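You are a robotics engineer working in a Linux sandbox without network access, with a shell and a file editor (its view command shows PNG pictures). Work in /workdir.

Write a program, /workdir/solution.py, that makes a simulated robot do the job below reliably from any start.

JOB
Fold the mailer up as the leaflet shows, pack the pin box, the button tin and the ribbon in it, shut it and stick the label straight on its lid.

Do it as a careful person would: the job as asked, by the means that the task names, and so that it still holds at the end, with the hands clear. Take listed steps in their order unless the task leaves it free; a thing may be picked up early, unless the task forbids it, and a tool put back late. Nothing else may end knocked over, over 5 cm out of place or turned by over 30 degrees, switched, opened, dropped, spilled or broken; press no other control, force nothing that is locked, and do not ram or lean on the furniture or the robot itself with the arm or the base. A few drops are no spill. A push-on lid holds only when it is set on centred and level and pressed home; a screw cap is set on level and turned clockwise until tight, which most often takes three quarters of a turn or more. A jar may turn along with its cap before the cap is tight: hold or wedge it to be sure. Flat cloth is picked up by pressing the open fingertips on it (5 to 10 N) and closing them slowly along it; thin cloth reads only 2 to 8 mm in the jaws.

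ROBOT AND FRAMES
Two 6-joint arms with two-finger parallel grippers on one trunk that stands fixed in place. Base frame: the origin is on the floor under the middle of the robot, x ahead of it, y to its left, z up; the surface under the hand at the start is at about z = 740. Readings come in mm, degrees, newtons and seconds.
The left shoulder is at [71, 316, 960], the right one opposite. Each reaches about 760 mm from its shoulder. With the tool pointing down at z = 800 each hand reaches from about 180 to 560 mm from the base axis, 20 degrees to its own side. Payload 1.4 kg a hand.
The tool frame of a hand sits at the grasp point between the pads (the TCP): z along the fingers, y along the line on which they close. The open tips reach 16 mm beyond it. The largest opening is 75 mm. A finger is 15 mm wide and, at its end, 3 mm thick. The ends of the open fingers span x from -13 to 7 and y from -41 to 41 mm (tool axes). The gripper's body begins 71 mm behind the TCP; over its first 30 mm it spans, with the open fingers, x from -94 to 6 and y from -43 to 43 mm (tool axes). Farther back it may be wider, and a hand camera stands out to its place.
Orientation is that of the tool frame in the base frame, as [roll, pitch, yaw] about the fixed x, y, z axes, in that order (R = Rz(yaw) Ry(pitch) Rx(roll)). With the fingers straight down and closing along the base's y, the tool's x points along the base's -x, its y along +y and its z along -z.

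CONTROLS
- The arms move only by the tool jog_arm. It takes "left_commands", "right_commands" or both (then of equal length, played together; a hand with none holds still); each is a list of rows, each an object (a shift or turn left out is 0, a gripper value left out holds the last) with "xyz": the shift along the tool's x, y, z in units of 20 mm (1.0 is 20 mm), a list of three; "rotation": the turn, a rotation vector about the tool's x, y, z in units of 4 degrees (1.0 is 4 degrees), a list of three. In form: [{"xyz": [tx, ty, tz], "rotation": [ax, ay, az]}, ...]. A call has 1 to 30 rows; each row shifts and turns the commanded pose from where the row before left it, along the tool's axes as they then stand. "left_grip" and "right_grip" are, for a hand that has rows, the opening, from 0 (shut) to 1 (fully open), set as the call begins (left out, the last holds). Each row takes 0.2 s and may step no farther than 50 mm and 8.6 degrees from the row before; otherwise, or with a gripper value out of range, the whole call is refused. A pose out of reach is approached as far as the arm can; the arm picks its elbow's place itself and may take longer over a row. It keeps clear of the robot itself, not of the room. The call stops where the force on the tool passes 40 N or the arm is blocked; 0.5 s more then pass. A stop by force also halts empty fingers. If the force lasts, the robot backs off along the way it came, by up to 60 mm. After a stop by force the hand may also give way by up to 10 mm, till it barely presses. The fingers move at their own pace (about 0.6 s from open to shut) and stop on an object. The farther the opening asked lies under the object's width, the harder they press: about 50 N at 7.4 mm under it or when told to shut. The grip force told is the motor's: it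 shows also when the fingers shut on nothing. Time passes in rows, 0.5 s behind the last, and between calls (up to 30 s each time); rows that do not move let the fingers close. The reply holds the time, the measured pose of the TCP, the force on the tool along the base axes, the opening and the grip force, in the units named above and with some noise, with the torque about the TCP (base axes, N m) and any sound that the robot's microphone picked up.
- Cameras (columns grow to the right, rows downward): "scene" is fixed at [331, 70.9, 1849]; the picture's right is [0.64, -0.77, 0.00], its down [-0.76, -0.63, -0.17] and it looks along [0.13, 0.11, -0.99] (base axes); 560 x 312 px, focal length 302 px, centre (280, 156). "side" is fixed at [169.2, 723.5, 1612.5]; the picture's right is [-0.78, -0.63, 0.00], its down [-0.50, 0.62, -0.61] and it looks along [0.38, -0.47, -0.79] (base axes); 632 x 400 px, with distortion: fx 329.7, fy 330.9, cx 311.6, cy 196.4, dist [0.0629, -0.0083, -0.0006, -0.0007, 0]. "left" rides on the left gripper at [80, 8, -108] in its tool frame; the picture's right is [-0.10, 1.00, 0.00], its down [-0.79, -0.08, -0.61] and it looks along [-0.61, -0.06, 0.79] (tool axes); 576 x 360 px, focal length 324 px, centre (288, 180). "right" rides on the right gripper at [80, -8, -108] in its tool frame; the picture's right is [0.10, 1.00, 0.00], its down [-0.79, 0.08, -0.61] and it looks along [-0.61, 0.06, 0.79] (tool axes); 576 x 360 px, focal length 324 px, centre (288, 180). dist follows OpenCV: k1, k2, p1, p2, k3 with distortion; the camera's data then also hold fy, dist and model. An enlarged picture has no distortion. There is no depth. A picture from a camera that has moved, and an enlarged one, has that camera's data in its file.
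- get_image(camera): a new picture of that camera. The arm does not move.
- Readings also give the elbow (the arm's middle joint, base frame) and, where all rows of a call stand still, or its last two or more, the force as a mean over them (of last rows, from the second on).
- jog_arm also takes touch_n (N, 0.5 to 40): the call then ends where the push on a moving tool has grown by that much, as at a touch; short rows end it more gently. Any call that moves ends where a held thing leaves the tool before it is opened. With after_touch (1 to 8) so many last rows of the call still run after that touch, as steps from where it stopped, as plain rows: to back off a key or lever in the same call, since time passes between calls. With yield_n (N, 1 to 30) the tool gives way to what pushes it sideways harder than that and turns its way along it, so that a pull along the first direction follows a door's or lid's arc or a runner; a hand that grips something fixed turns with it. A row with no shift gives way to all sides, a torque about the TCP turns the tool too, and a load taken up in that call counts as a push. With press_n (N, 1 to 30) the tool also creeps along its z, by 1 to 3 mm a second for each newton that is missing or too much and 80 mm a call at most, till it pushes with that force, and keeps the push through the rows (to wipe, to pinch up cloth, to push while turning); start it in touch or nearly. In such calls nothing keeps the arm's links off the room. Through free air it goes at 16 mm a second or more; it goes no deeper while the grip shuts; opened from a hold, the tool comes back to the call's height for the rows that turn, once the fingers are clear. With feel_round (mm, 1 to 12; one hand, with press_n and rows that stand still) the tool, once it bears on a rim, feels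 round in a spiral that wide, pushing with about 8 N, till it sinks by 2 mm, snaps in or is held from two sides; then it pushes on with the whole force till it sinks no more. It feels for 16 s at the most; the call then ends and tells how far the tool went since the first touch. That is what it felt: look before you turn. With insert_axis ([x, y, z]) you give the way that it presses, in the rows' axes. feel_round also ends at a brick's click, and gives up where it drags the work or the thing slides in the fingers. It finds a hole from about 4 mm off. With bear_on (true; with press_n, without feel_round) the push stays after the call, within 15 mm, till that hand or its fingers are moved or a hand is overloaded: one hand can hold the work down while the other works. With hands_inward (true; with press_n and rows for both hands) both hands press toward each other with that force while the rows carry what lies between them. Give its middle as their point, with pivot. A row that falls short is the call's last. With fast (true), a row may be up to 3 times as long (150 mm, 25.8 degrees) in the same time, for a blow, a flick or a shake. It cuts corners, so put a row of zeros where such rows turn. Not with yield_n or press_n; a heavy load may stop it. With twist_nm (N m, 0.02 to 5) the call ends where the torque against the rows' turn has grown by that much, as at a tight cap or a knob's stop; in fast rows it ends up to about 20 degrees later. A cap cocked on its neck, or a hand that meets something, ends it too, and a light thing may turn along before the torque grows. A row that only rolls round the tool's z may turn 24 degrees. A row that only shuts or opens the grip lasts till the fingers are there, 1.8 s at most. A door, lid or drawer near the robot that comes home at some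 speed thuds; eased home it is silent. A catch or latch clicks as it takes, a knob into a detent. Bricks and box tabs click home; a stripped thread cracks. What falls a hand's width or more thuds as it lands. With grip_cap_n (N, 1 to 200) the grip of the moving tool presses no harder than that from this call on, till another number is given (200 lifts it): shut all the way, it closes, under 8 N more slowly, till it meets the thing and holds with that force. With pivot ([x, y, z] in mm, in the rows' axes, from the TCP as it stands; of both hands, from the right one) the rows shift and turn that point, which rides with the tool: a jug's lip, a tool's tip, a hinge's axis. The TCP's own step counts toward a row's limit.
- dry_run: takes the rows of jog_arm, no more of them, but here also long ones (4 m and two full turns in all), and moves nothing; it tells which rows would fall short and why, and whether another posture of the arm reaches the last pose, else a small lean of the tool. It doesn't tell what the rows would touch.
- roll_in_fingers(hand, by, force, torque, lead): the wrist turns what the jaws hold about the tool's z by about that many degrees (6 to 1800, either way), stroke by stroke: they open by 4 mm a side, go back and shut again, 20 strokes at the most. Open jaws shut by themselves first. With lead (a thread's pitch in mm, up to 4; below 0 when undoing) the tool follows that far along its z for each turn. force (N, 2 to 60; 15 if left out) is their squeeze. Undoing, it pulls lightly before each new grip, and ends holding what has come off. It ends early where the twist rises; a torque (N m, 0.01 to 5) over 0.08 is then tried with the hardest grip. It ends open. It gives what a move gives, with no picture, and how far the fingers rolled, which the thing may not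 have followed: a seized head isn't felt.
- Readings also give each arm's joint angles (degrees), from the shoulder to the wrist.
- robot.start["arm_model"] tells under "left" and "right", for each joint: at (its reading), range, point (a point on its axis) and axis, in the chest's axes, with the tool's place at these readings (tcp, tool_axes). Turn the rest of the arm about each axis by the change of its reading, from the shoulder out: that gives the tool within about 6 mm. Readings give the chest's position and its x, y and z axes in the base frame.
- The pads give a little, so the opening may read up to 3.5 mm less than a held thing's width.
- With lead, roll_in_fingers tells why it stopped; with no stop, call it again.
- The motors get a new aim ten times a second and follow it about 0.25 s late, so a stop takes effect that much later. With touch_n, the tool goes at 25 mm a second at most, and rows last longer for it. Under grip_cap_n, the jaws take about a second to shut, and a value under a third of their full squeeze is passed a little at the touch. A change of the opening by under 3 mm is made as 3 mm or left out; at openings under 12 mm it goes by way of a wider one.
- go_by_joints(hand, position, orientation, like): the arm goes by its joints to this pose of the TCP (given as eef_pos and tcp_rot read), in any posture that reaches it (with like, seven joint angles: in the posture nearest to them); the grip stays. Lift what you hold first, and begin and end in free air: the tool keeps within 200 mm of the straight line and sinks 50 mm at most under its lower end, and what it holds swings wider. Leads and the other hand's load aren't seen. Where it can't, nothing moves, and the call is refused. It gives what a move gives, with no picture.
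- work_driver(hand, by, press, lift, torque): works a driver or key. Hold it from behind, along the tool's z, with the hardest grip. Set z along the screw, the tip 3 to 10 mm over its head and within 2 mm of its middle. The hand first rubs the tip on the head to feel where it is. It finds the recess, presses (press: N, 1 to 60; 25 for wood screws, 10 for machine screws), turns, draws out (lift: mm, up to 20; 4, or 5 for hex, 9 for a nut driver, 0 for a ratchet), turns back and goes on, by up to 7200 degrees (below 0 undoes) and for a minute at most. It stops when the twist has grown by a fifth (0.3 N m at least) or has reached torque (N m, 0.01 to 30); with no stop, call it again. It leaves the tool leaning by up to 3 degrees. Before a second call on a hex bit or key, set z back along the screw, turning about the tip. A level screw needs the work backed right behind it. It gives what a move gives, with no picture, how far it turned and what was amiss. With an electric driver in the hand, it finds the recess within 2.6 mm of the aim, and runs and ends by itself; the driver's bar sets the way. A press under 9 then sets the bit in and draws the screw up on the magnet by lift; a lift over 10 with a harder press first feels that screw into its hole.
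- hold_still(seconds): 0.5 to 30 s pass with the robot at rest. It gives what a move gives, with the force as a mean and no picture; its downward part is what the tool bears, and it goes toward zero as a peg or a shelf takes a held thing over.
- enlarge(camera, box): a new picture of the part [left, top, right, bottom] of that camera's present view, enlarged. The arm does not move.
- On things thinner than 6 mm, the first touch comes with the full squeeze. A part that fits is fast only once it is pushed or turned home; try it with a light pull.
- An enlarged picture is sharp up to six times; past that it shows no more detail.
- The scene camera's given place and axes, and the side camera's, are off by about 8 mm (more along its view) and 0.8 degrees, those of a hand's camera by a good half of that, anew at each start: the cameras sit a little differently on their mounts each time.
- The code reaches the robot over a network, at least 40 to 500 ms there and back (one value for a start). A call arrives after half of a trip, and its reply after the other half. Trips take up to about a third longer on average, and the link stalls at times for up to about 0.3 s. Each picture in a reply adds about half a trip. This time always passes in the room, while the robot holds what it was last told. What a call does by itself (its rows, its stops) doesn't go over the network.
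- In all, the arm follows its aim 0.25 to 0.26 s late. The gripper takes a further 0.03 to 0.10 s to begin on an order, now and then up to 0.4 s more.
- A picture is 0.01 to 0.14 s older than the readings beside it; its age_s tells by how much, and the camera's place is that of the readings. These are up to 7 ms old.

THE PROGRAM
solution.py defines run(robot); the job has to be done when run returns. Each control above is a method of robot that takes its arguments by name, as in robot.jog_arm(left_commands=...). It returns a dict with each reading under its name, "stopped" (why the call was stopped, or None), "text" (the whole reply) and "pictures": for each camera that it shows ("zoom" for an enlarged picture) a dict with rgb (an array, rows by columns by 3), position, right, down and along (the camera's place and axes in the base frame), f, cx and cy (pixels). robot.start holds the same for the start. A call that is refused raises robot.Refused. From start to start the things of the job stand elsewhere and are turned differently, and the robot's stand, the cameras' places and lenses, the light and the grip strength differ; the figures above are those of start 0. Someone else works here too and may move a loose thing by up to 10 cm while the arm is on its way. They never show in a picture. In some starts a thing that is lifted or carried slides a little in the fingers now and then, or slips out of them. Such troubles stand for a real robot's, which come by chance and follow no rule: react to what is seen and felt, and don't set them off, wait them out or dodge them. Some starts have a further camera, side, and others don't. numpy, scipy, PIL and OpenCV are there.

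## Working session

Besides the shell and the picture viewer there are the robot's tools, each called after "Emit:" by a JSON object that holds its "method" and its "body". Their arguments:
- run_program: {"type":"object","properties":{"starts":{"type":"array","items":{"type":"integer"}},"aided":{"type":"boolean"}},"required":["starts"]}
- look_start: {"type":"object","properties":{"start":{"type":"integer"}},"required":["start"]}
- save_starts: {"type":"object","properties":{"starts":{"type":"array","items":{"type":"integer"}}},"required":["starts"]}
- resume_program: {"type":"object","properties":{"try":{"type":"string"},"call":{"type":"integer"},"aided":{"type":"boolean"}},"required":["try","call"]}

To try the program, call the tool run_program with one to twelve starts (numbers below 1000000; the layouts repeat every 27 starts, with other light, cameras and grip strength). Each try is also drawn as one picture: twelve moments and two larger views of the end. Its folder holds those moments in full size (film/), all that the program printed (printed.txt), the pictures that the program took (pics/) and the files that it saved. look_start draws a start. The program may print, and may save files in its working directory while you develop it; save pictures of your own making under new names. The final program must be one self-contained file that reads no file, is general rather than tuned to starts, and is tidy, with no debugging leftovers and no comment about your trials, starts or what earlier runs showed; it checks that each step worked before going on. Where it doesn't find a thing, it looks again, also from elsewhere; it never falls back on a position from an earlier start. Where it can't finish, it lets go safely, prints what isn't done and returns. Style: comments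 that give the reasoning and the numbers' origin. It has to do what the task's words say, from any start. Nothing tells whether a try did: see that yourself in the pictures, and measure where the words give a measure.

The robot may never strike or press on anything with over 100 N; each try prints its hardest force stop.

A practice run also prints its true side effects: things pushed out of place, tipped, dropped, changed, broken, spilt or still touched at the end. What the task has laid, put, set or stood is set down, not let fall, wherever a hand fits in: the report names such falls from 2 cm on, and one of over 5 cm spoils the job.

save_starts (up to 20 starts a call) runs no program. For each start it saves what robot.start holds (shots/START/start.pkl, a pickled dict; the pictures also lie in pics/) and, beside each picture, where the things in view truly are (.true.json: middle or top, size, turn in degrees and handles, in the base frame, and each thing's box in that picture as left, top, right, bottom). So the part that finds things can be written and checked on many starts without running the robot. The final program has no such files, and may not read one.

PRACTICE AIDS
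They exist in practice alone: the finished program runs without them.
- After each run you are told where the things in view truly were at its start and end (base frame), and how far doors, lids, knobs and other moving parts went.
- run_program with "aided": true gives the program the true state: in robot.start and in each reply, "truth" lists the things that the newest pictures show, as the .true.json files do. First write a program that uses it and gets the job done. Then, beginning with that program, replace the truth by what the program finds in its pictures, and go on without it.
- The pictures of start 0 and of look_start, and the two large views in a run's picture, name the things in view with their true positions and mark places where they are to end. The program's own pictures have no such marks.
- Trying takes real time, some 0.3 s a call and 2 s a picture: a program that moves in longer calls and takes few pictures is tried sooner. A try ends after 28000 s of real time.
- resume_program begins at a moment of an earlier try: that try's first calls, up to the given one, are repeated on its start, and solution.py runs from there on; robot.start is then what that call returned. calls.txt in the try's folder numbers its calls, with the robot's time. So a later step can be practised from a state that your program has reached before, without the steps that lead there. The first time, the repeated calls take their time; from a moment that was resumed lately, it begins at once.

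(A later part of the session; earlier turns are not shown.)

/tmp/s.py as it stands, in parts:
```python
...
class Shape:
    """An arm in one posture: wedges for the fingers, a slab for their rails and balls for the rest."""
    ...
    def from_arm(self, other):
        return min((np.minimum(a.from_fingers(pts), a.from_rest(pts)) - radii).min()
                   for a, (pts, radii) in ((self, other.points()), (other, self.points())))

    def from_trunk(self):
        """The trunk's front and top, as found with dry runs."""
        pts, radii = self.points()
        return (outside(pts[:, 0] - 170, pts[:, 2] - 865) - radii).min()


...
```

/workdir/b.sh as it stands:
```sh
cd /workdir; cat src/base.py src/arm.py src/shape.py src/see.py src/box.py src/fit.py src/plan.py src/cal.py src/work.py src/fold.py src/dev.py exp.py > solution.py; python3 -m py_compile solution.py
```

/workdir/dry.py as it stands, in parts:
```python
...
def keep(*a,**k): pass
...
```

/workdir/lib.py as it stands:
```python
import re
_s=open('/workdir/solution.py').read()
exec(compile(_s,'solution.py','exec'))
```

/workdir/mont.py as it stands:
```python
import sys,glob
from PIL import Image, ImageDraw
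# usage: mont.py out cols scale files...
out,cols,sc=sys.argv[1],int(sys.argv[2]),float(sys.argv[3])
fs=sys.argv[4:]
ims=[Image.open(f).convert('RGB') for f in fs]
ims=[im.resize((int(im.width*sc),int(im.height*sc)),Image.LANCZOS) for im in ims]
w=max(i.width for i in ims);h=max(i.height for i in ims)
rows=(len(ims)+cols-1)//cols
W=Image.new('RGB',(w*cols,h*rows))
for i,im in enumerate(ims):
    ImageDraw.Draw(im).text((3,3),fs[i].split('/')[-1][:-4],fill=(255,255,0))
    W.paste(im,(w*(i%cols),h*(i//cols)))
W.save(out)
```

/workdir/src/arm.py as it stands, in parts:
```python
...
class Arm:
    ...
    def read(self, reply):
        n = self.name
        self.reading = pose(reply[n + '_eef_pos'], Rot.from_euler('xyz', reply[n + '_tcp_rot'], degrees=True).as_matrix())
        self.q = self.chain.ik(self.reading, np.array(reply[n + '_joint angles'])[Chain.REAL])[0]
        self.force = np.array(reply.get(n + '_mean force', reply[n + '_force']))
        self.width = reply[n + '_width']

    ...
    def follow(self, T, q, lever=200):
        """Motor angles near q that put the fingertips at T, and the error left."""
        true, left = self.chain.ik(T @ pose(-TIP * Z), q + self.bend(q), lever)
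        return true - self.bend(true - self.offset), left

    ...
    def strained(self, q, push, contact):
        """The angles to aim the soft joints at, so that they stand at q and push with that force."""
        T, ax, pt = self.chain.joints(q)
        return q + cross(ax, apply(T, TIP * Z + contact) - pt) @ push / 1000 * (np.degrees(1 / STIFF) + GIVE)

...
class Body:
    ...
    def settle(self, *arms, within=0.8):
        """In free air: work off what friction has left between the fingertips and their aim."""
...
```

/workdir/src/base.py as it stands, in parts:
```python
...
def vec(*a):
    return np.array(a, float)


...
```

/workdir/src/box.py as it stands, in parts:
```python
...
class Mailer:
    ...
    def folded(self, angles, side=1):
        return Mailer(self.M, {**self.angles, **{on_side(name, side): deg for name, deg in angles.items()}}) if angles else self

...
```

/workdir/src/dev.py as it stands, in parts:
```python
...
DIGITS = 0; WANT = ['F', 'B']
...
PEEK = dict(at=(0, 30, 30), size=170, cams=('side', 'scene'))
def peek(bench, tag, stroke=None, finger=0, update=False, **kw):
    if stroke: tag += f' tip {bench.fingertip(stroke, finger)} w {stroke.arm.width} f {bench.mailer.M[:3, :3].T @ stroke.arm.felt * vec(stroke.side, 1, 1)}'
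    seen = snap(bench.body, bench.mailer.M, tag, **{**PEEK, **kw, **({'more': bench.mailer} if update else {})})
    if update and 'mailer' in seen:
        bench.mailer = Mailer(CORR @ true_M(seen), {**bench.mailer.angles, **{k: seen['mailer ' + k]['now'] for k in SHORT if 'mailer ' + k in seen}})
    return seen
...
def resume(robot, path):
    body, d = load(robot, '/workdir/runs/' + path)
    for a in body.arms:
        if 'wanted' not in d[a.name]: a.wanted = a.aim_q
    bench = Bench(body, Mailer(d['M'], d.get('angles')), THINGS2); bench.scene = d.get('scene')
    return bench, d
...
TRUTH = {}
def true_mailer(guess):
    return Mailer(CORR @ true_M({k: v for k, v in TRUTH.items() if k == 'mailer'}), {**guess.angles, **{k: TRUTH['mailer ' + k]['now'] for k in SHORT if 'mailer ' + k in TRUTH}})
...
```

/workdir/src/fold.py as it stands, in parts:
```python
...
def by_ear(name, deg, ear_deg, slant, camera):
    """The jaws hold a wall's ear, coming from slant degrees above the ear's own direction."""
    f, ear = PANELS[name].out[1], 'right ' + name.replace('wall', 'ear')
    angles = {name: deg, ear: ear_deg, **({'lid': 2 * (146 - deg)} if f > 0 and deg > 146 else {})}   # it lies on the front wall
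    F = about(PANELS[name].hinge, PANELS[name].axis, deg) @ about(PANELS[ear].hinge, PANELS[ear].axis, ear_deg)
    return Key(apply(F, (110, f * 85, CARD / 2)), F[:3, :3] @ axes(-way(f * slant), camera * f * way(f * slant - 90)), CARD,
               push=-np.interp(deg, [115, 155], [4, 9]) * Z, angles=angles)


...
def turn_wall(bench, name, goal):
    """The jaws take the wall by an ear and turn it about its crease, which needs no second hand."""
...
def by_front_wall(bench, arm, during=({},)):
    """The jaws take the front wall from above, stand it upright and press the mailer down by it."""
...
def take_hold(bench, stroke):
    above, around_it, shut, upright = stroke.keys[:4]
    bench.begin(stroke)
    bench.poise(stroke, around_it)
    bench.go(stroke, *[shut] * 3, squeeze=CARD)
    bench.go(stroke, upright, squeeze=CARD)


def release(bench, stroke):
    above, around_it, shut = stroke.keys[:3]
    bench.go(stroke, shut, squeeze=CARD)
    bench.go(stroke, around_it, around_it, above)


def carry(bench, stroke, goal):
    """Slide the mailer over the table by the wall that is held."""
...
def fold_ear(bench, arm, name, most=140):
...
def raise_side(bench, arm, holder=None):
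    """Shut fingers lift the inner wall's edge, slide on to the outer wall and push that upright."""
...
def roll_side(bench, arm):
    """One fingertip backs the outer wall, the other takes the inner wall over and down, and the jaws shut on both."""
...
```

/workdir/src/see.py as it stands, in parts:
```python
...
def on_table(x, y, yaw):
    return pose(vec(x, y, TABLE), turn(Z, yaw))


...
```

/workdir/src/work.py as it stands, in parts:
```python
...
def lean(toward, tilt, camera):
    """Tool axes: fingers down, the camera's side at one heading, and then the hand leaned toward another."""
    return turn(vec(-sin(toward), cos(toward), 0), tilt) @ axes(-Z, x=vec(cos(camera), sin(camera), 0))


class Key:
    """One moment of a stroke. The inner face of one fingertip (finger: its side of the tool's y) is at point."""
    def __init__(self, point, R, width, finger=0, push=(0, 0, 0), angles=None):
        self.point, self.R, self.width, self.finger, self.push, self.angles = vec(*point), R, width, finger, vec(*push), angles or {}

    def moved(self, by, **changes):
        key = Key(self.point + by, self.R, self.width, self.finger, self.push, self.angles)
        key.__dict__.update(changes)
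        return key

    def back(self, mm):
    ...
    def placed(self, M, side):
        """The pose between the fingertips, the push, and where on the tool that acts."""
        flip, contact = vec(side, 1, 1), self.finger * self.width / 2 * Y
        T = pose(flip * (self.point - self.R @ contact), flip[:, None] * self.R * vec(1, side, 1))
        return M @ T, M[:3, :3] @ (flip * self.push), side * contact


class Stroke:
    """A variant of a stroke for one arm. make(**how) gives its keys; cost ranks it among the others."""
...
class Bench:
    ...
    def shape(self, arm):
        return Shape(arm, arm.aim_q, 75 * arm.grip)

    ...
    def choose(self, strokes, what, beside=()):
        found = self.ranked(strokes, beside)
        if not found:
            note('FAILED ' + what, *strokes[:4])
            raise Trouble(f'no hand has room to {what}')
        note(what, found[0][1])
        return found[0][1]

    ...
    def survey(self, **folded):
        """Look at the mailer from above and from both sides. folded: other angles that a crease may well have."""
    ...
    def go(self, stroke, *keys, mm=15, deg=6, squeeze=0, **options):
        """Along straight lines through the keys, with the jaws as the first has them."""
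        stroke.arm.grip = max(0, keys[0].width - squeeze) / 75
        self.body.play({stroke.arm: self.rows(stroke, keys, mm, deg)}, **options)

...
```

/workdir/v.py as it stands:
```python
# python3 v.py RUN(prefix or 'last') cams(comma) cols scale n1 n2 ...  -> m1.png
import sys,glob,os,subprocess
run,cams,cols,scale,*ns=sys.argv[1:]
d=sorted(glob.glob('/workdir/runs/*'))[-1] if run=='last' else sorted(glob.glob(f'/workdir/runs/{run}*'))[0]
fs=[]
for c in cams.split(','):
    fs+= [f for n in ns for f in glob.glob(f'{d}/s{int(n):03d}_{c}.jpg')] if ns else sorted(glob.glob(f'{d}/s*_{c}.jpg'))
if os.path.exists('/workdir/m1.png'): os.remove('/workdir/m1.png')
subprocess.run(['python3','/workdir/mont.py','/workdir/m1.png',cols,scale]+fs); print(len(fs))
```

Emit:
{"method": "resume_program", "body": {"try": "057_start2", "call": 385, "aided": true}}

```text
start 2: the program crashed; ended at 735 s after 10 calls; force stops 0; side effects: mailer front is still touched; mailer right side is still touched; mailer right inner is still touched; mailer right roll is still touched; picture: runs/058_start2/film.png
truly, at the start (base frame, mm): mailer middle [342.0, -5.0, 741.0], turned -86.0 degrees; pin box middle [394.0, 351.0, 756.0], turned 142.0 degrees; mailer inside top [346.0, -5.0, 743.0], turned -86.0 degrees; button tin middle [448.0, 407.0, 756.0], turned 124.0 degrees; ribbon middle [339.0, 294.0, 756.0], turned 156.0 degrees; label middle [576.0, -270.0, 815.0], turned -113.0 degrees; mailer front wall middle [263.0, -11.0, 741.0], turned to 0.0 degrees (shut 90.0, open 0.0); mailer right front ear middle [273.0, -122.0, 741.0], turned to -0.0 degrees (shut 90.0, open 0.0); mailer right outer wall middle [351.0, -129.0, 741.0], turned to -0.0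 degrees (shut 90.0, open 0.0); mailer left front ear middle [256.0, 100.0, 741.0], turned to -0.0 degrees (shut 90.0, open 0.0); mailer back wall middle [422.0, 1.0, 741.0], turned to -0.0 degrees (shut 90.0, open 0.0); mailer right wall top middle [354.0, -162.0, 741.0], turned to -0.0 degrees (shut 90.0, open 0.0); mailer left outer wall middle [333.0, 119.0, 741.0], turned to -0.0 degrees (shut 90.0, open 0.0); mailer right back ear middle [428.0, -110.0, 741.0], turned to 0.0 degrees (shut 90.0, open 0.0); mailer right inner wall middle [356.0, -195.0, 741.0], turned to -0.0 degrees (shut 90.0, open 0.0); mailer left wall top middle [330.0, 153.0, 741.0], turned to -0.0 degrees (shut 90.0, open 0.0)
truly, at the end (base frame, mm): mailer middle [392.0, 6.0, 741.0], turned -89.0 degrees; pin box middle [394.0, 351.0, 756.0], turned 142.0 degrees; mailer inside top [396.0, 6.0, 743.0], turned -89.0 degrees; button tin middle [448.0, 407.0, 756.0], turned 124.0 degrees; ribbon middle [339.0, 294.0, 756.0], turned 156.0 degrees; label middle [576.0, -270.0, 815.0], turned -113.0 degrees; mailer right outer wall middle [393.0, -87.0, 772.0], turned to 90.4 degrees (shut 90.0, open 0.0); mailer right inner wall middle [393.0, -81.0, 776.0], turned to 119.9 degrees (shut 90.0, open 0.0); mailer right front ear middle [365.0, -85.0, 771.0], turned to 89.9 degrees (shut 90.0, open 0.0); mailer right back ear middle [428.0, -84.0, 775.0], turned to 89.9 degrees (shut 90.0, open 0.0); mailer right wall top middle [393.0, -84.0, 804.0], turned to 59.6 degrees (shut 90.0, open 0.0); mailer left front ear middle [336.0, 116.0, 770.0], turned to -11.7 degrees (shut 90.0, open 0.0); mailer front wall middle [342.0, 5.0, 772.0], turned to 88.5 degrees (shut 90.0, open 0.0); mailer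 left outer wall middle [390.0, 130.0, 742.0], turned to 0.2 degrees (shut 90.0, open 0.0); mailer back wall middle [448.0, 7.0, 771.0], turned to 77.1 degrees (shut 90.0, open 0.0); mailer left wall top middle [390.0, 164.0, 742.0], turned to 0.3 degrees (shut 90.0, open 0.0)
truly, parts that move: mailer front wall turns from 90 (shut) to 0 (open) degrees: 0 at the start, 0 to 90.6 on the way, 88.5 at the end; mailer right front ear turns from 90 (shut) to 0 (open) degrees: -0 at the start, -0 to 150.6 on the way, 89.9 at the end; mailer right outer wall turns from 90 (shut) to 0 (open) degrees: -0 at the start, -0.2 to 90.4 on the way, 90.4 at the end; mailer left front ear turns from 90 (shut) to 0 (open) degrees: -0 at the start, -11.7 to -0 on the way, -11.7 at the end; mailer back wall turns from 90 (shut) to 0 (open) degrees: -0 at the start, -0 to 80.6 on the way, 77.1 at the end; mailer right wall top turns from 90 (shut) to 0 (open) degrees: -0 at the start, -0 to 59.6 on the way, 59.6 at the end; mailer left outer wall turns from 90 (shut) to 0 (open) degrees: -0 at the start, -0 to 0.9 on the way, 0.2 at the end; mailer right back ear turns from 90 (shut) to 0 (open) degrees: 0 at the start, -24.8 to 146.7 on the way, 89.9 at the end
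[387] 13 tip [86.8 10.2 10.1] w 11.6 f [-1.2  2.9 -8.5]: F=88.6 B=76.8 rfe=90.0 lfe=-11.7 rbe=89.9 RO=90.4 RT=56.0 RI=120.9 | M -2.8 -0.0 0.7 
[390] 5 5 tip [87.9 11.1 10.3] w 11.6 f [-0.2  2.4 -7.9]: F=88.6 B=76.9 rfe=90.0 lfe=-11.7 rbe=89.9 RO=90.4 RT=56.5 RI=120.6 | M -2.8 -0.0 0.7 
[393] 5 14 tip [89.3 11.1 10.2] w 8.6 f [ -0.    1.9 -16.7]: F=88.5 B=77.0 rfe=89.9 lfe=-11.7 rbe=89.9 RO=90.4 RT=59.1 RI=120.4 | M -2.8 -0.0 0.7 
   (395) right hand out of reach, approached as far as the arm can: row 2 (row 2: the arm would meet the robot's body; short by 15.0 mm and 3.0 degrees)
Traceback (most recent call last):
  File "solution.py", line 1566, in run
    bench.go(stroke, *[k] * 4, squeeze=13, grip_cap_n=cap); peek(bench, f'{cap} {f}', stroke)
    ~~~~~~~~^^^^^^^^^^^^^^^^^^^^^^^^^^^^^^^^^^^^^^^^^^^^^^
  File "solution.py", line 1138, in go
    self.body.play({stroke.arm: self.rows(stroke, keys, mm, deg)}, **options)
    ~~~~~~~~~~~~~~^^^^^^^^^^^^^^^^^^^^^^^^^^^^^^^^^^^^^^^^^^^^^^^^^^^^^^^^^^^
  File "solution.py", line 318, in play
    raise Trouble('an arm was stopped on its way')
<run_path>.Trouble: an arm was stopped on its way
```

```bash
cd /workdir && cat > t.py <<'E'
from ex import *
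class F: start=None; Refused=Exception
b,d=resume(F,'057_start2/s.pkl'); L,R=b.body.arms
for pitch in (38,44):
  for f in (5,14,19,24,30):
    k=Key((90,15,10),lean(-90,pitch,-90),9,push=(0,0,-f)); T,p,c=k.placed(b.mailer.M,1); q=R.follow(T,R.aim_q)[0]; a=R.strained(q,p,c)
    S=Shape(R,a-R.offset,9); O=Shape(L,L.wanted-L.offset,3)
    print(pitch,f,a,S.from_trunk().round(),S.from_arm(O).round(),S.from_arm(b.shape(L)).round(),S.T[:3,3], R.chain.lo, R.chain.hi)
E
python3 t.py;  python3 v.py last side 3 0.85 387 393
```

```text
38 5 [ 37.   32.4 127.7  -6.1 108.   32.2] 53.0 46.0 50.0 [383.2 -99.2 727.6] [-148.  -88.    2.  -88.    2. -118.] [173. 118. 175.  88. 178. 118.]
38 14 [ 37.   35.1 129.5  -0.5 106.2  32.1] 24.0 63.0 60.0 [ 340.  -124.9  699.8] [-148.  -88.    2.  -88.    2. -118.] [173. 118. 175.  88. 178. 118.]
38 19 [ 37.   36.6 130.4   2.6 105.3  32. ] 8.0 75.0 67.0 [ 315.  -139.9  688.1] [-148.  -88.    2.  -88.    2. -118.] [173. 118. 175.  88. 178. 118.]
38 24 [ 37.   38.1 131.4   5.7 104.3  32. ] -8.0 85.0 69.0 [ 289.7 -155.2  679.2] [-148.  -88.    2.  -88.    2. -118.] [173. 118. 175.  88. 178. 118.]
38 30 [ 37.   39.9 132.6   9.5 103.1  31.9] -26.0 95.0 73.0 [ 259.  -173.7  672.2] [-148.  -88.    2.  -88.    2. -118.] [173. 118. 175.  88. 178. 118.]
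44 5 [ 38.9  32.4 132.9 -15.7 111.9  31.6] 48.0 43.0 51.0 [ 382.6 -100.1  724.9] [-148.  -88.    2.  -88.    2. -118.] [173. 118. 175.  88. 178. 118.]
44 14 [ 38.9  35.1 134.6  -9.1 109.6  31.5] 14.0 67.0 62.0 [ 336.5 -128.2  694.1] [-148.  -88.    2.  -88.    2. -118.] [173. 118. 175.  88. 178. 118.]
44 19 [ 38.9  36.6 135.6  -5.4 108.4  31.4] -4.0 79.0 68.0 [ 309.7 -144.9  681.3] [-148.  -88.    2.  -88.    2. -118.] [173. 118. 175.  88. 178. 118.]
44 24 [ 38.9  38.1 136.6  -1.8 107.1  31.3] -22.0 88.0 72.0 [ 282.3 -161.9  671.8] [-148.  -88.    2.  -88.    2. -118.] [173. 118. 175.  88. 178. 118.]
44 30 [ 38.9  39.9 137.7   2.6 105.6  31.3] -42.0 96.0 79.0 [ 249.1 -182.6  664.7] [-148.  -88.    2.  -88.    2. -118.] [173. 118. 175.  88. 178. 118.]
2
```

View /workdir/m1.png

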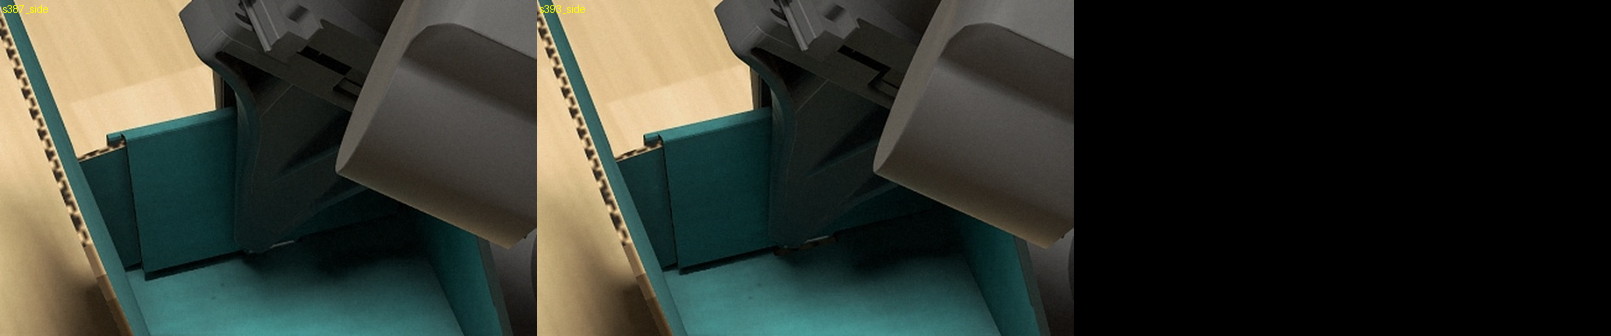

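```bash
cd /workdir && python3 - <<'E'
s=open('src/work.py').read()
s=s.replace("""vec(*push), angles or {}

    def moved(self, by, **changes):
        key = Key(self.point + by, self.R, self.width, self.finger, self.push, self.angles)
        key.__dict__.update(changes)
""","""vec(*push), angles or {}
        self.behind = 0                         # how far behind the fingertips the push acts

    def moved(self, by, **changes):
        key = copy.copy(self)
        key.__dict__.update(changes, point=self.point + by)
""")
s=s.replace("return M @ T, M[:3, :3] @ (flip * self.push), side * contact","return M @ T, M[:3, :3] @ (flip * self.push), side * contact - self.behind * Z")
open('src/work.py','w').write(s)
s=open('src/base.py').read()
open('src/base.py','w').write('import copy\n'+s)
E
cat > exp.py <<'E'
def run(robot):
    global DIGITS; DIGITS = 1
    bench, d = resume(robot, '057_start2/s.pkl'); L, R = arms = bench.body.arms
    PEEK.update(cams=('side', 'right'), at=(90, 0, 25), size=55)
    stroke = Stroke(R, 1, None, {}, 0, [])
    key = Key((87.5, 26, 12), lean(-90, 44, -90), 13).moved(0, behind=79)
    bench.go(stroke, *[key.moved(8 * Z)] * 3); bench.body.settle(R);  peek(bench, f'above', stroke)
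    bench.go(stroke, key.moved(0, push=-5 * Z), mm=3); peek(bench, f'13', stroke)
    for cap, f in ((5, 5), (5, 12), (5, 18), (5, 24), (9, 24), (9, 30)):
        k = key.moved(0, push=vec(0, 0, -f))
        bench.go(stroke, *[k] * 6, squeeze=13, grip_cap_n=cap); peek(bench, f'{cap} {f}', stroke)
    bench.go(stroke, key, squeeze=13)
    bench.go(stroke, *[key.moved(15 * Z, width=50, push=0 * Z)] * 3, grip_cap_n=200); peek(bench, f'open', stroke)
    keep(bench, 't', how=d['how'])
E
sh b.sh; python3 dry.py
```

```text
dry ok 0.1 s
```

Emit:
{"method": "resume_program", "body": {"try": "057_start2", "call": 385, "aided": true}}

```text
start 2: the program ran to its end; ended at 761 s after 34 calls; force stops 0; side effects: mailer front is still touched; mailer right inner is still touched; picture: runs/059_start2/film.png
truly, at the start (base frame, mm): mailer middle [342.0, -5.0, 741.0], turned -86.0 degrees; pin box middle [394.0, 351.0, 756.0], turned 142.0 degrees; mailer inside top [346.0, -5.0, 743.0], turned -86.0 degrees; button tin middle [448.0, 407.0, 756.0], turned 124.0 degrees; ribbon middle [339.0, 294.0, 756.0], turned 156.0 degrees; label middle [576.0, -270.0, 815.0], turned -113.0 degrees; mailer front wall middle [263.0, -11.0, 741.0], turned to 0.0 degrees (shut 90.0, open 0.0); mailer right front ear middle [273.0, -122.0, 741.0], turned to -0.0 degrees (shut 90.0, open 0.0); mailer right outer wall middle [351.0, -129.0, 741.0], turned to -0.0 degrees (shut 90.0, open 0.0); mailer left front ear middle [256.0, 100.0, 741.0], turned to -0.0 degrees (shut 90.0, open 0.0); mailer back wall middle [422.0, 1.0, 741.0], turned to -0.0 degrees (shut 90.0, open 0.0); mailer right wall top middle [354.0, -162.0, 741.0], turned to -0.0 degrees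 (shut 90.0, open 0.0); mailer left outer wall middle [333.0, 119.0, 741.0], turned to -0.0 degrees (shut 90.0, open 0.0); mailer right back ear middle [428.0, -110.0, 741.0], turned to 0.0 degrees (shut 90.0, open 0.0); mailer right inner wall middle [356.0, -195.0, 741.0], turned to -0.0 degrees (shut 90.0, open 0.0); mailer left wall top middle [330.0, 153.0, 741.0], turned to -0.0 degrees (shut 90.0, open 0.0)
truly, at the end (base frame, mm): mailer middle [392.0, 6.0, 741.0], turned -89.0 degrees; pin box middle [394.0, 351.0, 756.0], turned 142.0 degrees; mailer inside top [396.0, 6.0, 743.0], turned -89.0 degrees; button tin middle [448.0, 407.0, 756.0], turned 124.0 degrees; ribbon middle [339.0, 294.0, 756.0], turned 156.0 degrees; label middle [576.0, -270.0, 815.0], turned -113.0 degrees; mailer right inner wall middle [393.0, -68.0, 783.0], turned to 102.2 degrees (shut 90.0, open 0.0); mailer right back ear middle [428.0, -84.0, 774.0], turned to 88.8 degrees (shut 90.0, open 0.0); mailer right outer wall middle [393.0, -89.0, 772.0], turned to 88.0 degrees (shut 90.0, open 0.0); mailer right wall top middle [393.0, -87.0, 805.0], turned to 44.4 degrees (shut 90.0, open 0.0); mailer right front ear middle [365.0, -85.0, 771.0], turned to 89.2 degrees (shut 90.0, open 0.0); mailer left front ear middle [336.0, 116.0, 770.0], turned to -11.7 degrees (shut 90.0, open 0.0); mailer front wall middle [342.0, 5.0, 772.0], turned to 88.7 degrees (shut 90.0, open 0.0); mailer right lid wing middle [466.0, -97.0, 847.0], turned to 0.6 degrees (shut 90.0, open 0.0); mailer left outer wall middle [390.0, 130.0, 742.0], turned to 0.2 degrees (shut 90.0, open 0.0); mailer back wall middle [448.0, 7.0, 771.0], turned to 77.7 degrees (shut 90.0, open 0.0)
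truly, parts that move: mailer front wall turns from 90 (shut) to 0 (open) degrees: 0 at the start, 0 to 88.8 on the way, 88.7 at the end; mailer right front ear turns from 90 (shut) to 0 (open) degrees: -0 at the start, -0 to 90 on the way, 89.2 at the end; mailer right outer wall turns from 90 (shut) to 0 (open) degrees: -0 at the start, -0 to 90.4 on the way, 88 at the end; mailer left front ear turns from 90 (shut) to 0 (open) degrees: -0 at the start, -11.7 to -0 on the way, -11.7 at the end; mailer back wall turns from 90 (shut) to 0 (open) degrees: -0 at the start, -0 to 77.7 on the way, 77.7 at the end; mailer right wall top turns from 90 (shut) to 0 (open) degrees: -0 at the start, -0 to 60.4 on the way, 44.4 at the end; mailer left outer wall turns from 90 (shut) to 0 (open) degrees: -0 at the start, -0 to 0.2 on the way, 0.2 at the end; mailer right back ear turns from 90 (shut) to 0 (open) degrees: 0 at the start, 0 to 89.9 on the way, 88.8 at the end
[392] above tip [87.6 25.4 19.5] w 12.9 f [ 0.1 -0.1  0.2]: F=88.8 B=76.8 rfe=89.9 lfe=-11.7 rbe=89.9 RO=90.4 RT=55.1 RI=120.0 rw=0.6 | M -2.9 0.3 1.0 
[395] 13 tip [87.5 25.8 15.1] w 12.9 f [-0.7  1.8 -7.8]: F=88.8 B=76.8 rfe=89.9 lfe=-11.7 rbe=89.9 RO=90.4 RT=55.5 RI=119.9 rw=0.6 | M -2.9 0.2 1.0 
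[398] 5 5 tip [88.9 25.8 14.5] w 8.2 f [-1.1  1.7 -8.3]: F=88.8 B=77.0 rfe=89.9 lfe=-11.7 rbe=89.9 RO=90.4 RT=58.9 RI=120.6 rw=0.6 | M -2.9 0.3 1.0 
[401] 5 12 tip [89.  26.9 15.9] w 8.2 f [ -1.    1.5 -15.3]: F=88.7 B=77.2 rfe=89.9 lfe=-11.7 rbe=89.9 RO=90.4 RT=59.0 RI=120.5 rw=0.6 | M -2.9 0.3 1.0 
[404] 5 18 tip [87.4 26.8 16.1] w 8.2 f [ -0.8   1.7 -22. ]: F=88.7 B=77.3 rfe=89.9 lfe=-11.7 rbe=89.9 RO=90.4 RT=59.3 RI=120.3 rw=0.6 | M -3.0 0.3 1.1 
[407] 5 24 tip [90.4 24.8 11.2] w 8.2 f [ -0.3   0.  -25.5]: F=88.7 B=77.4 rfe=89.9 lfe=-11.7 rbe=89.9 RO=90.4 RT=59.8 RI=119.8 rw=0.6 | M -3.0 0.3 1.1 
[410] 9 24 tip [90.4 24.8 11.1] w 8.2 f [ -0.3   0.1 -25.3]: F=88.7 B=77.5 rfe=89.9 lfe=-11.7 rbe=89.9 RO=90.4 RT=60.0 RI=119.6 rw=0.6 | M -3.0 0.3 1.1 
[413] 9 30 tip [91.1 24.7 11.2] w 8.2 f [ -0.1  -0.4 -31.5]: F=88.7 B=77.6 rfe=89.9 lfe=-11.7 rbe=89.9 RO=90.4 RT=60.3 RI=119.4 rw=0.6 | M -3.0 0.3 1.1 
[417] open tip [83.4 29.  30.9] w 50.2 f [ 0.1  0.5 -1.5]: F=88.8 B=77.7 rfe=89.2 lfe=-11.7 rbe=88.8 RO=88.0 RT=44.4 RI=102.2 rw=0.6 | M -2.7 -0.0 0.7 
SAVED t call 419
```

```bash
cd /workdir && python3 v.py last side,right 3 0.85 395 404 413; cp m1.png m2.png; python3 v.py 052 side 3 0.85 318 324 330; python3 -c "
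import cv2,numpy as np
a=cv2.imread('m2.png');b=cv2.imread('m1.png');w=min(a.shape[1],b.shape[1]);cv2.imwrite('m1.png',np.vstack([a[:,:w],b[:,:w]]))"
```

```text
6
3
```

View /workdir/m1.png

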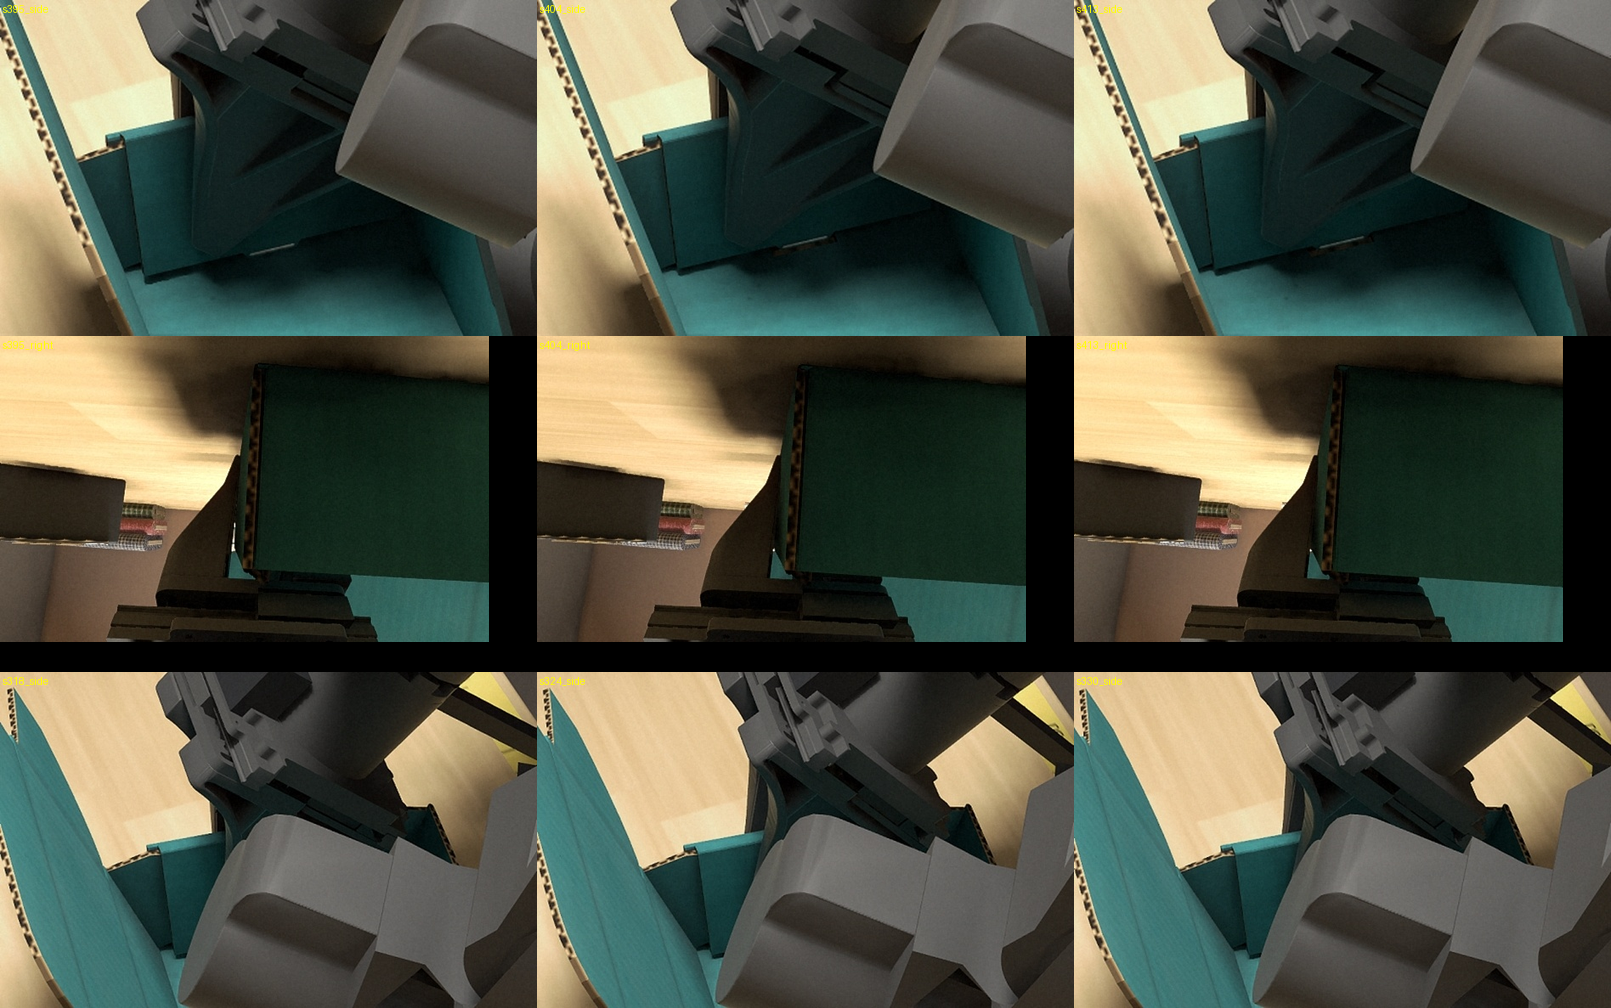

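```bash
cd /workdir && cat > exp.py <<'E'
def run(robot):
    global DIGITS; DIGITS = 1
    bench, d = resume(robot, '057_start2/s.pkl'); L, R = arms = bench.body.arms
    PEEK.update(cams=('side',), at=(90, 0, 25), size=55)
    stroke = Stroke(R, 1, None, {}, 0, [])
    key = Key((87.5, 26, 12), lean(-90, 44, -90), 13).moved(0, behind=79)
    bench.go(stroke, *[key.moved(8 * Z)] * 3); bench.body.settle(R)
    bench.go(stroke, key.moved(0, push=-5 * Z), mm=3)
    for w, f in ((13, 10), (13, 16), (13, 22), (8.5, 22), (5, 22), (8.5, 22), (13, 22), (0, 22), (9, 22)):
        k = key.moved(0, push=vec(0, 0, -f), width=w)
        bench.go(stroke, *[k] * 5, grip_cap_n=200); peek(bench, f'{w} {f}', stroke)
    bench.go(stroke, key, squeeze=4)
    bench.go(stroke, *[key.moved(15 * Z, width=50, push=0 * Z)] * 3, grip_cap_n=200); peek(bench, f'open', stroke)
    keep(bench, 't', how=d['how'])
E
sh b.sh; python3 dry.py
```

```text
dry ok 0.1 s
```

Emit:
{"method": "resume_program", "body": {"try": "057_start2", "call": 385, "aided": true}}

```text
start 2: the program ran to its end; ended at 766 s after 32 calls; force stops 0; side effects: mailer front is still touched; mailer right inner is still touched; picture: runs/060_start2/film.png
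truly, at the start (base frame, mm): mailer middle [342.0, -5.0, 741.0], turned -86.0 degrees; pin box middle [394.0, 351.0, 756.0], turned 142.0 degrees; mailer inside top [346.0, -5.0, 743.0], turned -86.0 degrees; button tin middle [448.0, 407.0, 756.0], turned 124.0 degrees; ribbon middle [339.0, 294.0, 756.0], turned 156.0 degrees; label middle [576.0, -270.0, 815.0], turned -113.0 degrees; mailer front wall middle [263.0, -11.0, 741.0], turned to 0.0 degrees (shut 90.0, open 0.0); mailer right front ear middle [273.0, -122.0, 741.0], turned to -0.0 degrees (shut 90.0, open 0.0); mailer right outer wall middle [351.0, -129.0, 741.0], turned to -0.0 degrees (shut 90.0, open 0.0); mailer left front ear middle [256.0, 100.0, 741.0], turned to -0.0 degrees (shut 90.0, open 0.0); mailer back wall middle [422.0, 1.0, 741.0], turned to -0.0 degrees (shut 90.0, open 0.0); mailer right wall top middle [354.0, -162.0, 741.0], turned to -0.0 degrees (shut 90.0, open 0.0); mailer left outer wall middle [333.0, 119.0, 741.0], turned to -0.0 degrees (shut 90.0, open 0.0); mailer right back ear middle [428.0, -110.0, 741.0], turned to 0.0 degrees (shut 90.0, open 0.0); mailer right inner wall middle [356.0, -195.0, 741.0], turned to -0.0 degrees (shut 90.0, open 0.0); mailer left wall top middle [330.0, 153.0, 741.0], turned to -0.0 degrees (shut 90.0, open 0.0)
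truly, at the end (base frame, mm): mailer middle [393.0, 6.0, 741.0], turned -89.0 degrees; pin box middle [394.0, 351.0, 756.0], turned 142.0 degrees; mailer inside top [397.0, 6.0, 743.0], turned -89.0 degrees; button tin middle [448.0, 407.0, 756.0], turned 124.0 degrees; ribbon middle [339.0, 294.0, 756.0], turned 156.0 degrees; label middle [576.0, -270.0, 815.0], turned -113.0 degrees; mailer right outer wall middle [394.0, -88.0, 772.0], turned to 88.1 degrees (shut 90.0, open 0.0); mailer right inner wall middle [394.0, -69.0, 781.0], turned to 99.0 degrees (shut 90.0, open 0.0); mailer right back ear middle [427.0, -84.0, 774.0], turned to 88.9 degrees (shut 90.0, open 0.0); mailer right wall top middle [394.0, -86.0, 805.0], turned to 51.7 degrees (shut 90.0, open 0.0); mailer right front ear middle [366.0, -84.0, 771.0], turned to 89.2 degrees (shut 90.0, open 0.0); mailer left front ear middle [337.0, 116.0, 770.0], turned to -11.7 degrees (shut 90.0, open 0.0); mailer front wall middle [343.0, 5.0, 772.0], turned to 88.6 degrees (shut 90.0, open 0.0); mailer right lid wing middle [463.0, -97.0, 848.0], turned to 0.6 degrees (shut 90.0, open 0.0); mailer left outer wall middle [391.0, 130.0, 742.0], turned to 0.8 degrees (shut 90.0, open 0.0); mailer back wall middle [447.0, 7.0, 772.0], turned to 79.7 degrees (shut 90.0, open 0.0)
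truly, parts that move: mailer front wall turns from 90 (shut) to 0 (open) degrees: 0 at the start, 0 to 88.8 on the way, 88.6 at the end; mailer right front ear turns from 90 (shut) to 0 (open) degrees: -0 at the start, -0 to 90 on the way, 89.2 at the end; mailer right outer wall turns from 90 (shut) to 0 (open) degrees: -0 at the start, -0 to 90.4 on the way, 88.1 at the end; mailer left front ear turns from 90 (shut) to 0 (open) degrees: -0 at the start, -11.7 to -0 on the way, -11.7 at the end; mailer back wall turns from 90 (shut) to 0 (open) degrees: -0 at the start, -0 to 79.7 on the way, 79.7 at the end; mailer right wall top turns from 90 (shut) to 0 (open) degrees: -0 at the start, -0 to 70.4 on the way, 51.7 at the end; mailer left outer wall turns from 90 (shut) to 0 (open) degrees: -0 at the start, -0 to 0.9 on the way, 0.8 at the end; mailer right back ear turns from 90 (shut) to 0 (open) degrees: 0 at the start, 0 to 90.9 on the way, 88.9 at the end
[394] 13 10 tip [87.3 26.7 15.7] w 12.9 f [ -0.6   1.3 -12.7]: F=88.7 B=76.9 rfe=89.8 lfe=-11.7 rbe=89.8 RO=90.3 RT=56.5 RI=119.1 rw=0.6 | M -2.9 0.3 1.0 
[396] 13 16 tip [87.  27.3 16.2] w 12.9 f [ -0.6   1.2 -18.9]: F=88.7 B=77.0 rfe=89.6 lfe=-11.7 rbe=89.6 RO=90.1 RT=58.7 RI=117.0 rw=0.6 | M -2.9 0.3 1.0 
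[398] 13 22 tip [88.8 24.9 12.4] w 12.5 f [ -0.1   0.3 -23.5]: F=88.7 B=77.3 rfe=89.5 lfe=-11.7 rbe=89.5 RO=90.0 RT=61.6 RI=114.4 rw=0.6 | M -2.9 0.3 1.0 
   (399) stopped in row 5 (right hand): the held thing left the tool; the commanded pose is now the measured one
[403] 8.5 22 tip [88.8 27.9 16.3] w 8.2 f [ -0.6   0.8 -25. ]: F=88.7 B=78.2 rfe=89.7 lfe=-11.7 rbe=89.8 RO=90.3 RT=62.5 RI=117.2 rw=0.6 | M -3.0 0.7 1.0 
[405] 5 22 tip [90.8 25.8 11.4] w 8.6 f [ -0.4  -0.1 -23. ]: F=88.7 B=78.4 rfe=89.8 lfe=-11.7 rbe=89.8 RO=90.3 RT=62.7 RI=117.0 rw=0.6 | M -3.0 0.7 1.0 
[407] 8.5 22 tip [90.7 25.7 11.8] w 8.2 f [ -0.5   0.2 -23.4]: F=88.6 B=78.5 rfe=89.9 lfe=-11.7 rbe=89.9 RO=90.4 RT=62.8 RI=117.0 rw=0.6 | M -3.0 0.7 1.0 
[409] 13 22 tip [87.9 27.4 12.8] w 12.2 f [ -0.3  -0.1 -23.6]: F=88.6 B=78.8 rfe=89.6 lfe=-11.7 rbe=90.9 RO=90.1 LO=0.5 RT=69.9 RI=106.7 rw=0.6 | M -3.0 0.7 1.0 
[411] 0 22 tip [89.8 27.3 12.4] w 8.2 f [ -0.4  -0.4 -22.9]: F=88.6 B=79.2 rfe=89.6 lfe=-11.7 rbe=89.6 RO=90.1 LO=0.9 RT=69.3 RI=110.8 rw=0.6 | M -3.0 0.7 1.0 
[413] 9 22 tip [89.4 26.6 12.9] w 10.6 f [ -0.7   0.3 -24.4]: F=88.5 B=79.5 rfe=89.7 lfe=-11.7 rbe=90.7 RO=90.2 LO=0.9 RT=69.8 RI=108.5 rw=0.6 | M -3.2 0.7 1.0 
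[416] open tip [85.6 28.1 28.4] w 49.5 f [-0.3  0.6 -0.9]: F=88.6 B=79.7 rfe=89.2 lfe=-11.7 rbe=88.9 RO=88.1 LO=0.8 RT=51.7 RI=99.0 rw=0.6 | M -3.2 0.8 0.9 
SAVED t call 417
```

```bash
cd /workdir
python3 - <<'E'
s=open('/workdir/src/fold.py').read()
s=s.replace("np.interp(deg, [115, 155], [4, 9])","np.interp(deg, [100, 130, 160], [4, 7, 15])")
open('/workdir/src/fold.py','w').write(s)
E
cat > exp.py <<'E'
def run(robot):
    global DIGITS
    bench, d = resume(robot, '056_start2/f.pkl'); L, R = arms = bench.body.arms
    PEEK.update(cams=('side', 'scene'), size=130)
    holder = bench.choose(by_front_wall(bench, L), 'hold'); take_hold(bench, holder)
    carry(bench, holder, on_table(385, 0, -90)); release(bench, holder); bench.survey()
    turn_wall(bench, 'back wall', 160); bench.survey(**{'back wall': 0}); 
    if TRUTH: bench.mailer = true_mailer(bench.mailer)
    keep(bench, 'b')
    if bench.mailer.angles['back wall'] < 85: return
    holder = bench.choose(by_front_wall(bench, L), 'hold'); take_hold(bench, holder); peek(bench, 'held', holder)
    carry(bench, holder, on_table(385, 0, -90)); bench.mailer = bench.mailer.folded({'front wall': 90}); peek(bench, 'carried', holder, update=True)
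    for ear in ('right front ear', 'right back ear'): fold_ear(bench, R, ear)
    raise_side(bench, R); peek(bench, 'off', update=True); keep(bench, 'r', how=holder.how)
    PEEK.update(at=(90, 0, 40), size=70)
    stroke, key = roll_side(bench, R)
    key = Key((89.5, 26, 12), lean(-90, 44, -90), 13).moved(0, behind=79)
    bench.go(stroke, *[key.moved(8 * Z)] * 3)
    bench.go(stroke, key.moved(0, push=-5 * Z), mm=3)
    for w, f in ((13, 22), (0, 22), (13, 22), (0, 22)):
        k = key.moved(0, push=vec(0, 0, -f), width=w)
        bench.go(stroke, *[k] * 5, grip_cap_n=200); peek(bench, f'{w} {f}', stroke)
    bench.go(stroke, key, squeeze=4)
    bench.go(stroke, *[key.moved(15 * Z, width=50, push=0 * Z)] * 3, grip_cap_n=200); peek(bench, f'open', stroke)
    keep(bench, 't', how=holder.how)
E
sh b.sh; python3 dry.py
```

```text
  * hold left {'u': 60, 'tilt': 34} {'card': 9}
  * fold the back wall left (48, -1, array([[ 81,89,98, 107, 116, 125, 134, 142, 151, 160], [-14, -14, -21, -21, -28, -35, -35, -42, -49, -49]])) {'table': 13, 'aim': 14}
  * hold left {'u': 60, 'tilt': 34} {'card': 11}
  * fold the right front ear right {'toward': -21, 'tilt': 56} {'card': -1}
  * fold the right back ear right {'toward': -36, 'tilt': 56} {'card': -2}
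  * raise the right outer wall right {'toward': -15, 'tilt': 55, 'roll': -90} {'card': 6}
  * roll the side right {'pitch': 42, 'v': 7} {'reach': 3, 'card': 2}
dry ok 4.5 s
```

Emit:
{"method": "resume_program", "body": {"try": "056_start2", "call": 296, "aided": true}}

```text
start 2: the program crashed; ended at 779 s after 129 calls; force stops 1, the hardest at 40 N; side effects: mailer front is still touched; mailer right side is still touched; mailer right inner is still touched; mailer right roll is still touched; picture: runs/061_start2/film.png
truly, at the start (base frame, mm): mailer middle [342.0, -5.0, 741.0], turned -86.0 degrees; pin box middle [394.0, 351.0, 756.0], turned 142.0 degrees; mailer inside top [346.0, -5.0, 743.0], turned -86.0 degrees; button tin middle [448.0, 407.0, 756.0], turned 124.0 degrees; ribbon middle [339.0, 294.0, 756.0], turned 156.0 degrees; label middle [576.0, -270.0, 815.0], turned -113.0 degrees; mailer front wall middle [263.0, -11.0, 741.0], turned to 0.0 degrees (shut 90.0, open 0.0); mailer right front ear middle [273.0, -122.0, 741.0], turned to -0.0 degrees (shut 90.0, open 0.0); mailer right outer wall middle [351.0, -129.0, 741.0], turned to -0.0 degrees (shut 90.0, open 0.0); mailer left front ear middle [256.0, 100.0, 741.0], turned to -0.0 degrees (shut 90.0, open 0.0); mailer back wall middle [422.0, 1.0, 741.0], turned to -0.0 degrees (shut 90.0, open 0.0); mailer right wall top middle [354.0, -162.0, 741.0], turned to -0.0 degrees (shut 90.0, open 0.0); mailer left outer wall middle [333.0, 119.0, 741.0], turned to -0.0 degrees (shut 90.0, open 0.0); mailer right back ear middle [428.0, -110.0, 741.0], turned to 0.0 degrees (shut 90.0, open 0.0); mailer right inner wall middle [356.0, -195.0, 741.0],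 turned to -0.0 degrees (shut 90.0, open 0.0); mailer left wall top middle [330.0, 153.0, 741.0], turned to -0.0 degrees (shut 90.0, open 0.0)
truly, at the end (base frame, mm): mailer middle [386.0, 10.0, 741.0], turned -88.0 degrees; pin box middle [394.0, 351.0, 756.0], turned 142.0 degrees; mailer inside top [390.0, 10.0, 743.0], turned -88.0 degrees; button tin middle [448.0, 407.0, 756.0], turned 124.0 degrees; ribbon middle [339.0, 294.0, 756.0], turned 156.0 degrees; label middle [576.0, -270.0, 815.0], turned -113.0 degrees; mailer right outer wall middle [389.0, -83.0, 772.0], turned to 90.4 degrees (shut 90.0, open 0.0); mailer right inner wall middle [389.0, -77.0, 775.0], turned to 109.2 degrees (shut 90.0, open 0.0); mailer right back ear middle [421.0, -79.0, 773.0], turned to 89.9 degrees (shut 90.0, open 0.0); mailer right front ear middle [361.0, -81.0, 770.0], turned to 89.8 degrees (shut 90.0, open 0.0); mailer right wall top middle [389.0, -80.0, 804.0], turned to 70.9 degrees (shut 90.0, open 0.0); mailer left front ear middle [330.0, 119.0, 771.0], turned to -11.6 degrees (shut 90.0, open 0.0); mailer front wall middle [337.0, 9.0, 772.0], turned to 90.1 degrees (shut 90.0, open 0.0); mailer left outer wall middle [382.0, 134.0, 742.0], turned to 0.4 degrees (shut 90.0, open 0.0); mailer back wall middle [440.0, 12.0, 772.0], turned to 81.0 degrees (shut 90.0, open 0.0); mailer right lid wing middle [455.0, -92.0, 848.0], turned to -0.7 degrees (shut 90.0, open 0.0)
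truly, parts that move: mailer front wall turns from 90 (shut) to 0 (open) degrees: 0 at the start, 0 to 91.1 on the way, 90.1 at the end; mailer right front ear turns from 90 (shut) to 0 (open) degrees: -0 at the start, -0 to 150 on the way, 89.8 at the end; mailer right outer wall turns from 90 (shut) to 0 (open) degrees: -0 at the start, -0.2 to 90.4 on the way, 90.4 at the end; mailer left front ear turns from 90 (shut) to 0 (open) degrees: -0 at the start, -11.6 to -0 on the way, -11.6 at the end; mailer back wall turns from 90 (shut) to 0 (open) degrees: -0 at the start, -0 to 151.2 on the way, 81 at the end; mailer right wall top turns from 90 (shut) to 0 (open) degrees: -0 at the start, -0 to 70.9 on the way, 70.9 at the end; mailer left outer wall turns from 90 (shut) to 0 (open) degrees: -0 at the start, -0 to 3.3 on the way, 0.4 at the end; mailer right back ear turns from 90 (shut) to 0 (open) degrees: 0 at the start, -22.9 to 148 on the way, 89.9 at the end
: -90} {'card': 5}
[387] [155.   0.  40.] tip [159.9   2.   37.3] w 0.0 f [-1.6 -0.4  0.2]: F=90 rfe=88 lfe=-12 rbe=87 RO=29 RT=5 LT=1 RI=30 rw=-1 | M -0.3 0.4 0.2 
[391] [96.2  0.  49.6] tip [93.6  2.2 60.9] w 0.0 f [-4.   0.4 -2.8]: F=90 rfe=91 lfe=-12 rbe=90 RO=90 RT=1 LT=1 RI=25 rw=-1 | M -3.5 1.3 1.4 
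[394] off: F=90 B=81 lfe=-12 lbe=-14 RO=50 RT=1 LT=1 RI=25 rw=-1 | M -3.6 1.4 1.4 
SAVED r call 396
  * roll the side right {'pitch': 42, 'v': 15} {'reach': 10}
[400] [91.2 15.  74.3] 57 tip [93.2 18.4 75.3] w 57.1 f [-0.2 -0.4  0.5]: F=90 rfe=89 lfe=-12 rbe=89 RO=90 RT=3 LT=1 RI=28 rw=-1 | M 0.1 -0.0 -0.1 
[403] [79.6 15.  61.9] 49 tip [80.7 18.6 65.9] w 49.2 f [-1.3  0.8 -3.2]: F=90 B=81 rfe=90 lfe=-12 rbe=90 RO=90 RT=14 RI=68 rw=-1 | M 0.0 -0.1 0.0 
[406] [78.  15.  49.6] 42 tip [76.3 16.  49.1] w 42.2 f [ 1.  -1.1  0.2]: F=90 B=81 rfe=89 lfe=-12 rbe=89 RO=87 RT=12 RI=112 rw=-1 | M 0.0 -0.2 0.0 
[409] [81.4 15.  35.4] 31 tip [80.6 13.1 35. ] w 32.0 f [ 0.4  0.4 -2.5]: F=90 B=81 rfe=90 lfe=-12 rbe=90 RO=90 RT=9 RI=135 rw=-1 | M 0.0 -0.1 0.0 
   (411) stopped in row 2 (right hand): the held thing left the tool; the commanded pose is now the measured one
[415] [85.5 15.  24.6] 20 tip [87.4 14.4 27.6] w 19.1 f [-0.8  1.6 -6.4]: F=90 B=81 rfe=90 lfe=-12 rbe=90 RO=90 RT=38 RI=126 rw=-1 | M 0.0 -0.1 0.0 
   (417) stopped in row 3 (right hand): the held thing left the tool; the commanded pose is now the measured one
[423] 13 22 tip [92.1 23.5 13.3] w 11.2 f [ -1.    1.6 -26.7]: F=90 B=81 rfe=90 lfe=-12 rbe=89 RO=90 RT=70 RI=108 rw=-1 | M -0.8 1.7 0.8 
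   (425) stopped in row 1 (right hand): the force on the tool passed its limit at 40 N (the readings are from after the stop); the commanded pose is now the measured one
Traceback (most recent call last):
  File "solution.py", line 1580, in run
    bench.go(stroke, *[k] * 5, grip_cap_n=200); peek(bench, f'{w} {f}', stroke)
    ~~~~~~~~^^^^^^^^^^^^^^^^^^^^^^^^^^^^^^^^^^
  File "solution.py", line 1140, in go
    self.body.play({stroke.arm: self.rows(stroke, keys, mm, deg)}, **options)
    ~~~~~~~~~~~~~~^^^^^^^^^^^^^^^^^^^^^^^^^^^^^^^^^^^^^^^^^^^^^^^^^^^^^^^^^^^
  File "solution.py", line 319, in play
    raise Trouble('an arm was stopped on its way')
<run_path>.Trouble: an arm was stopped on its way
```

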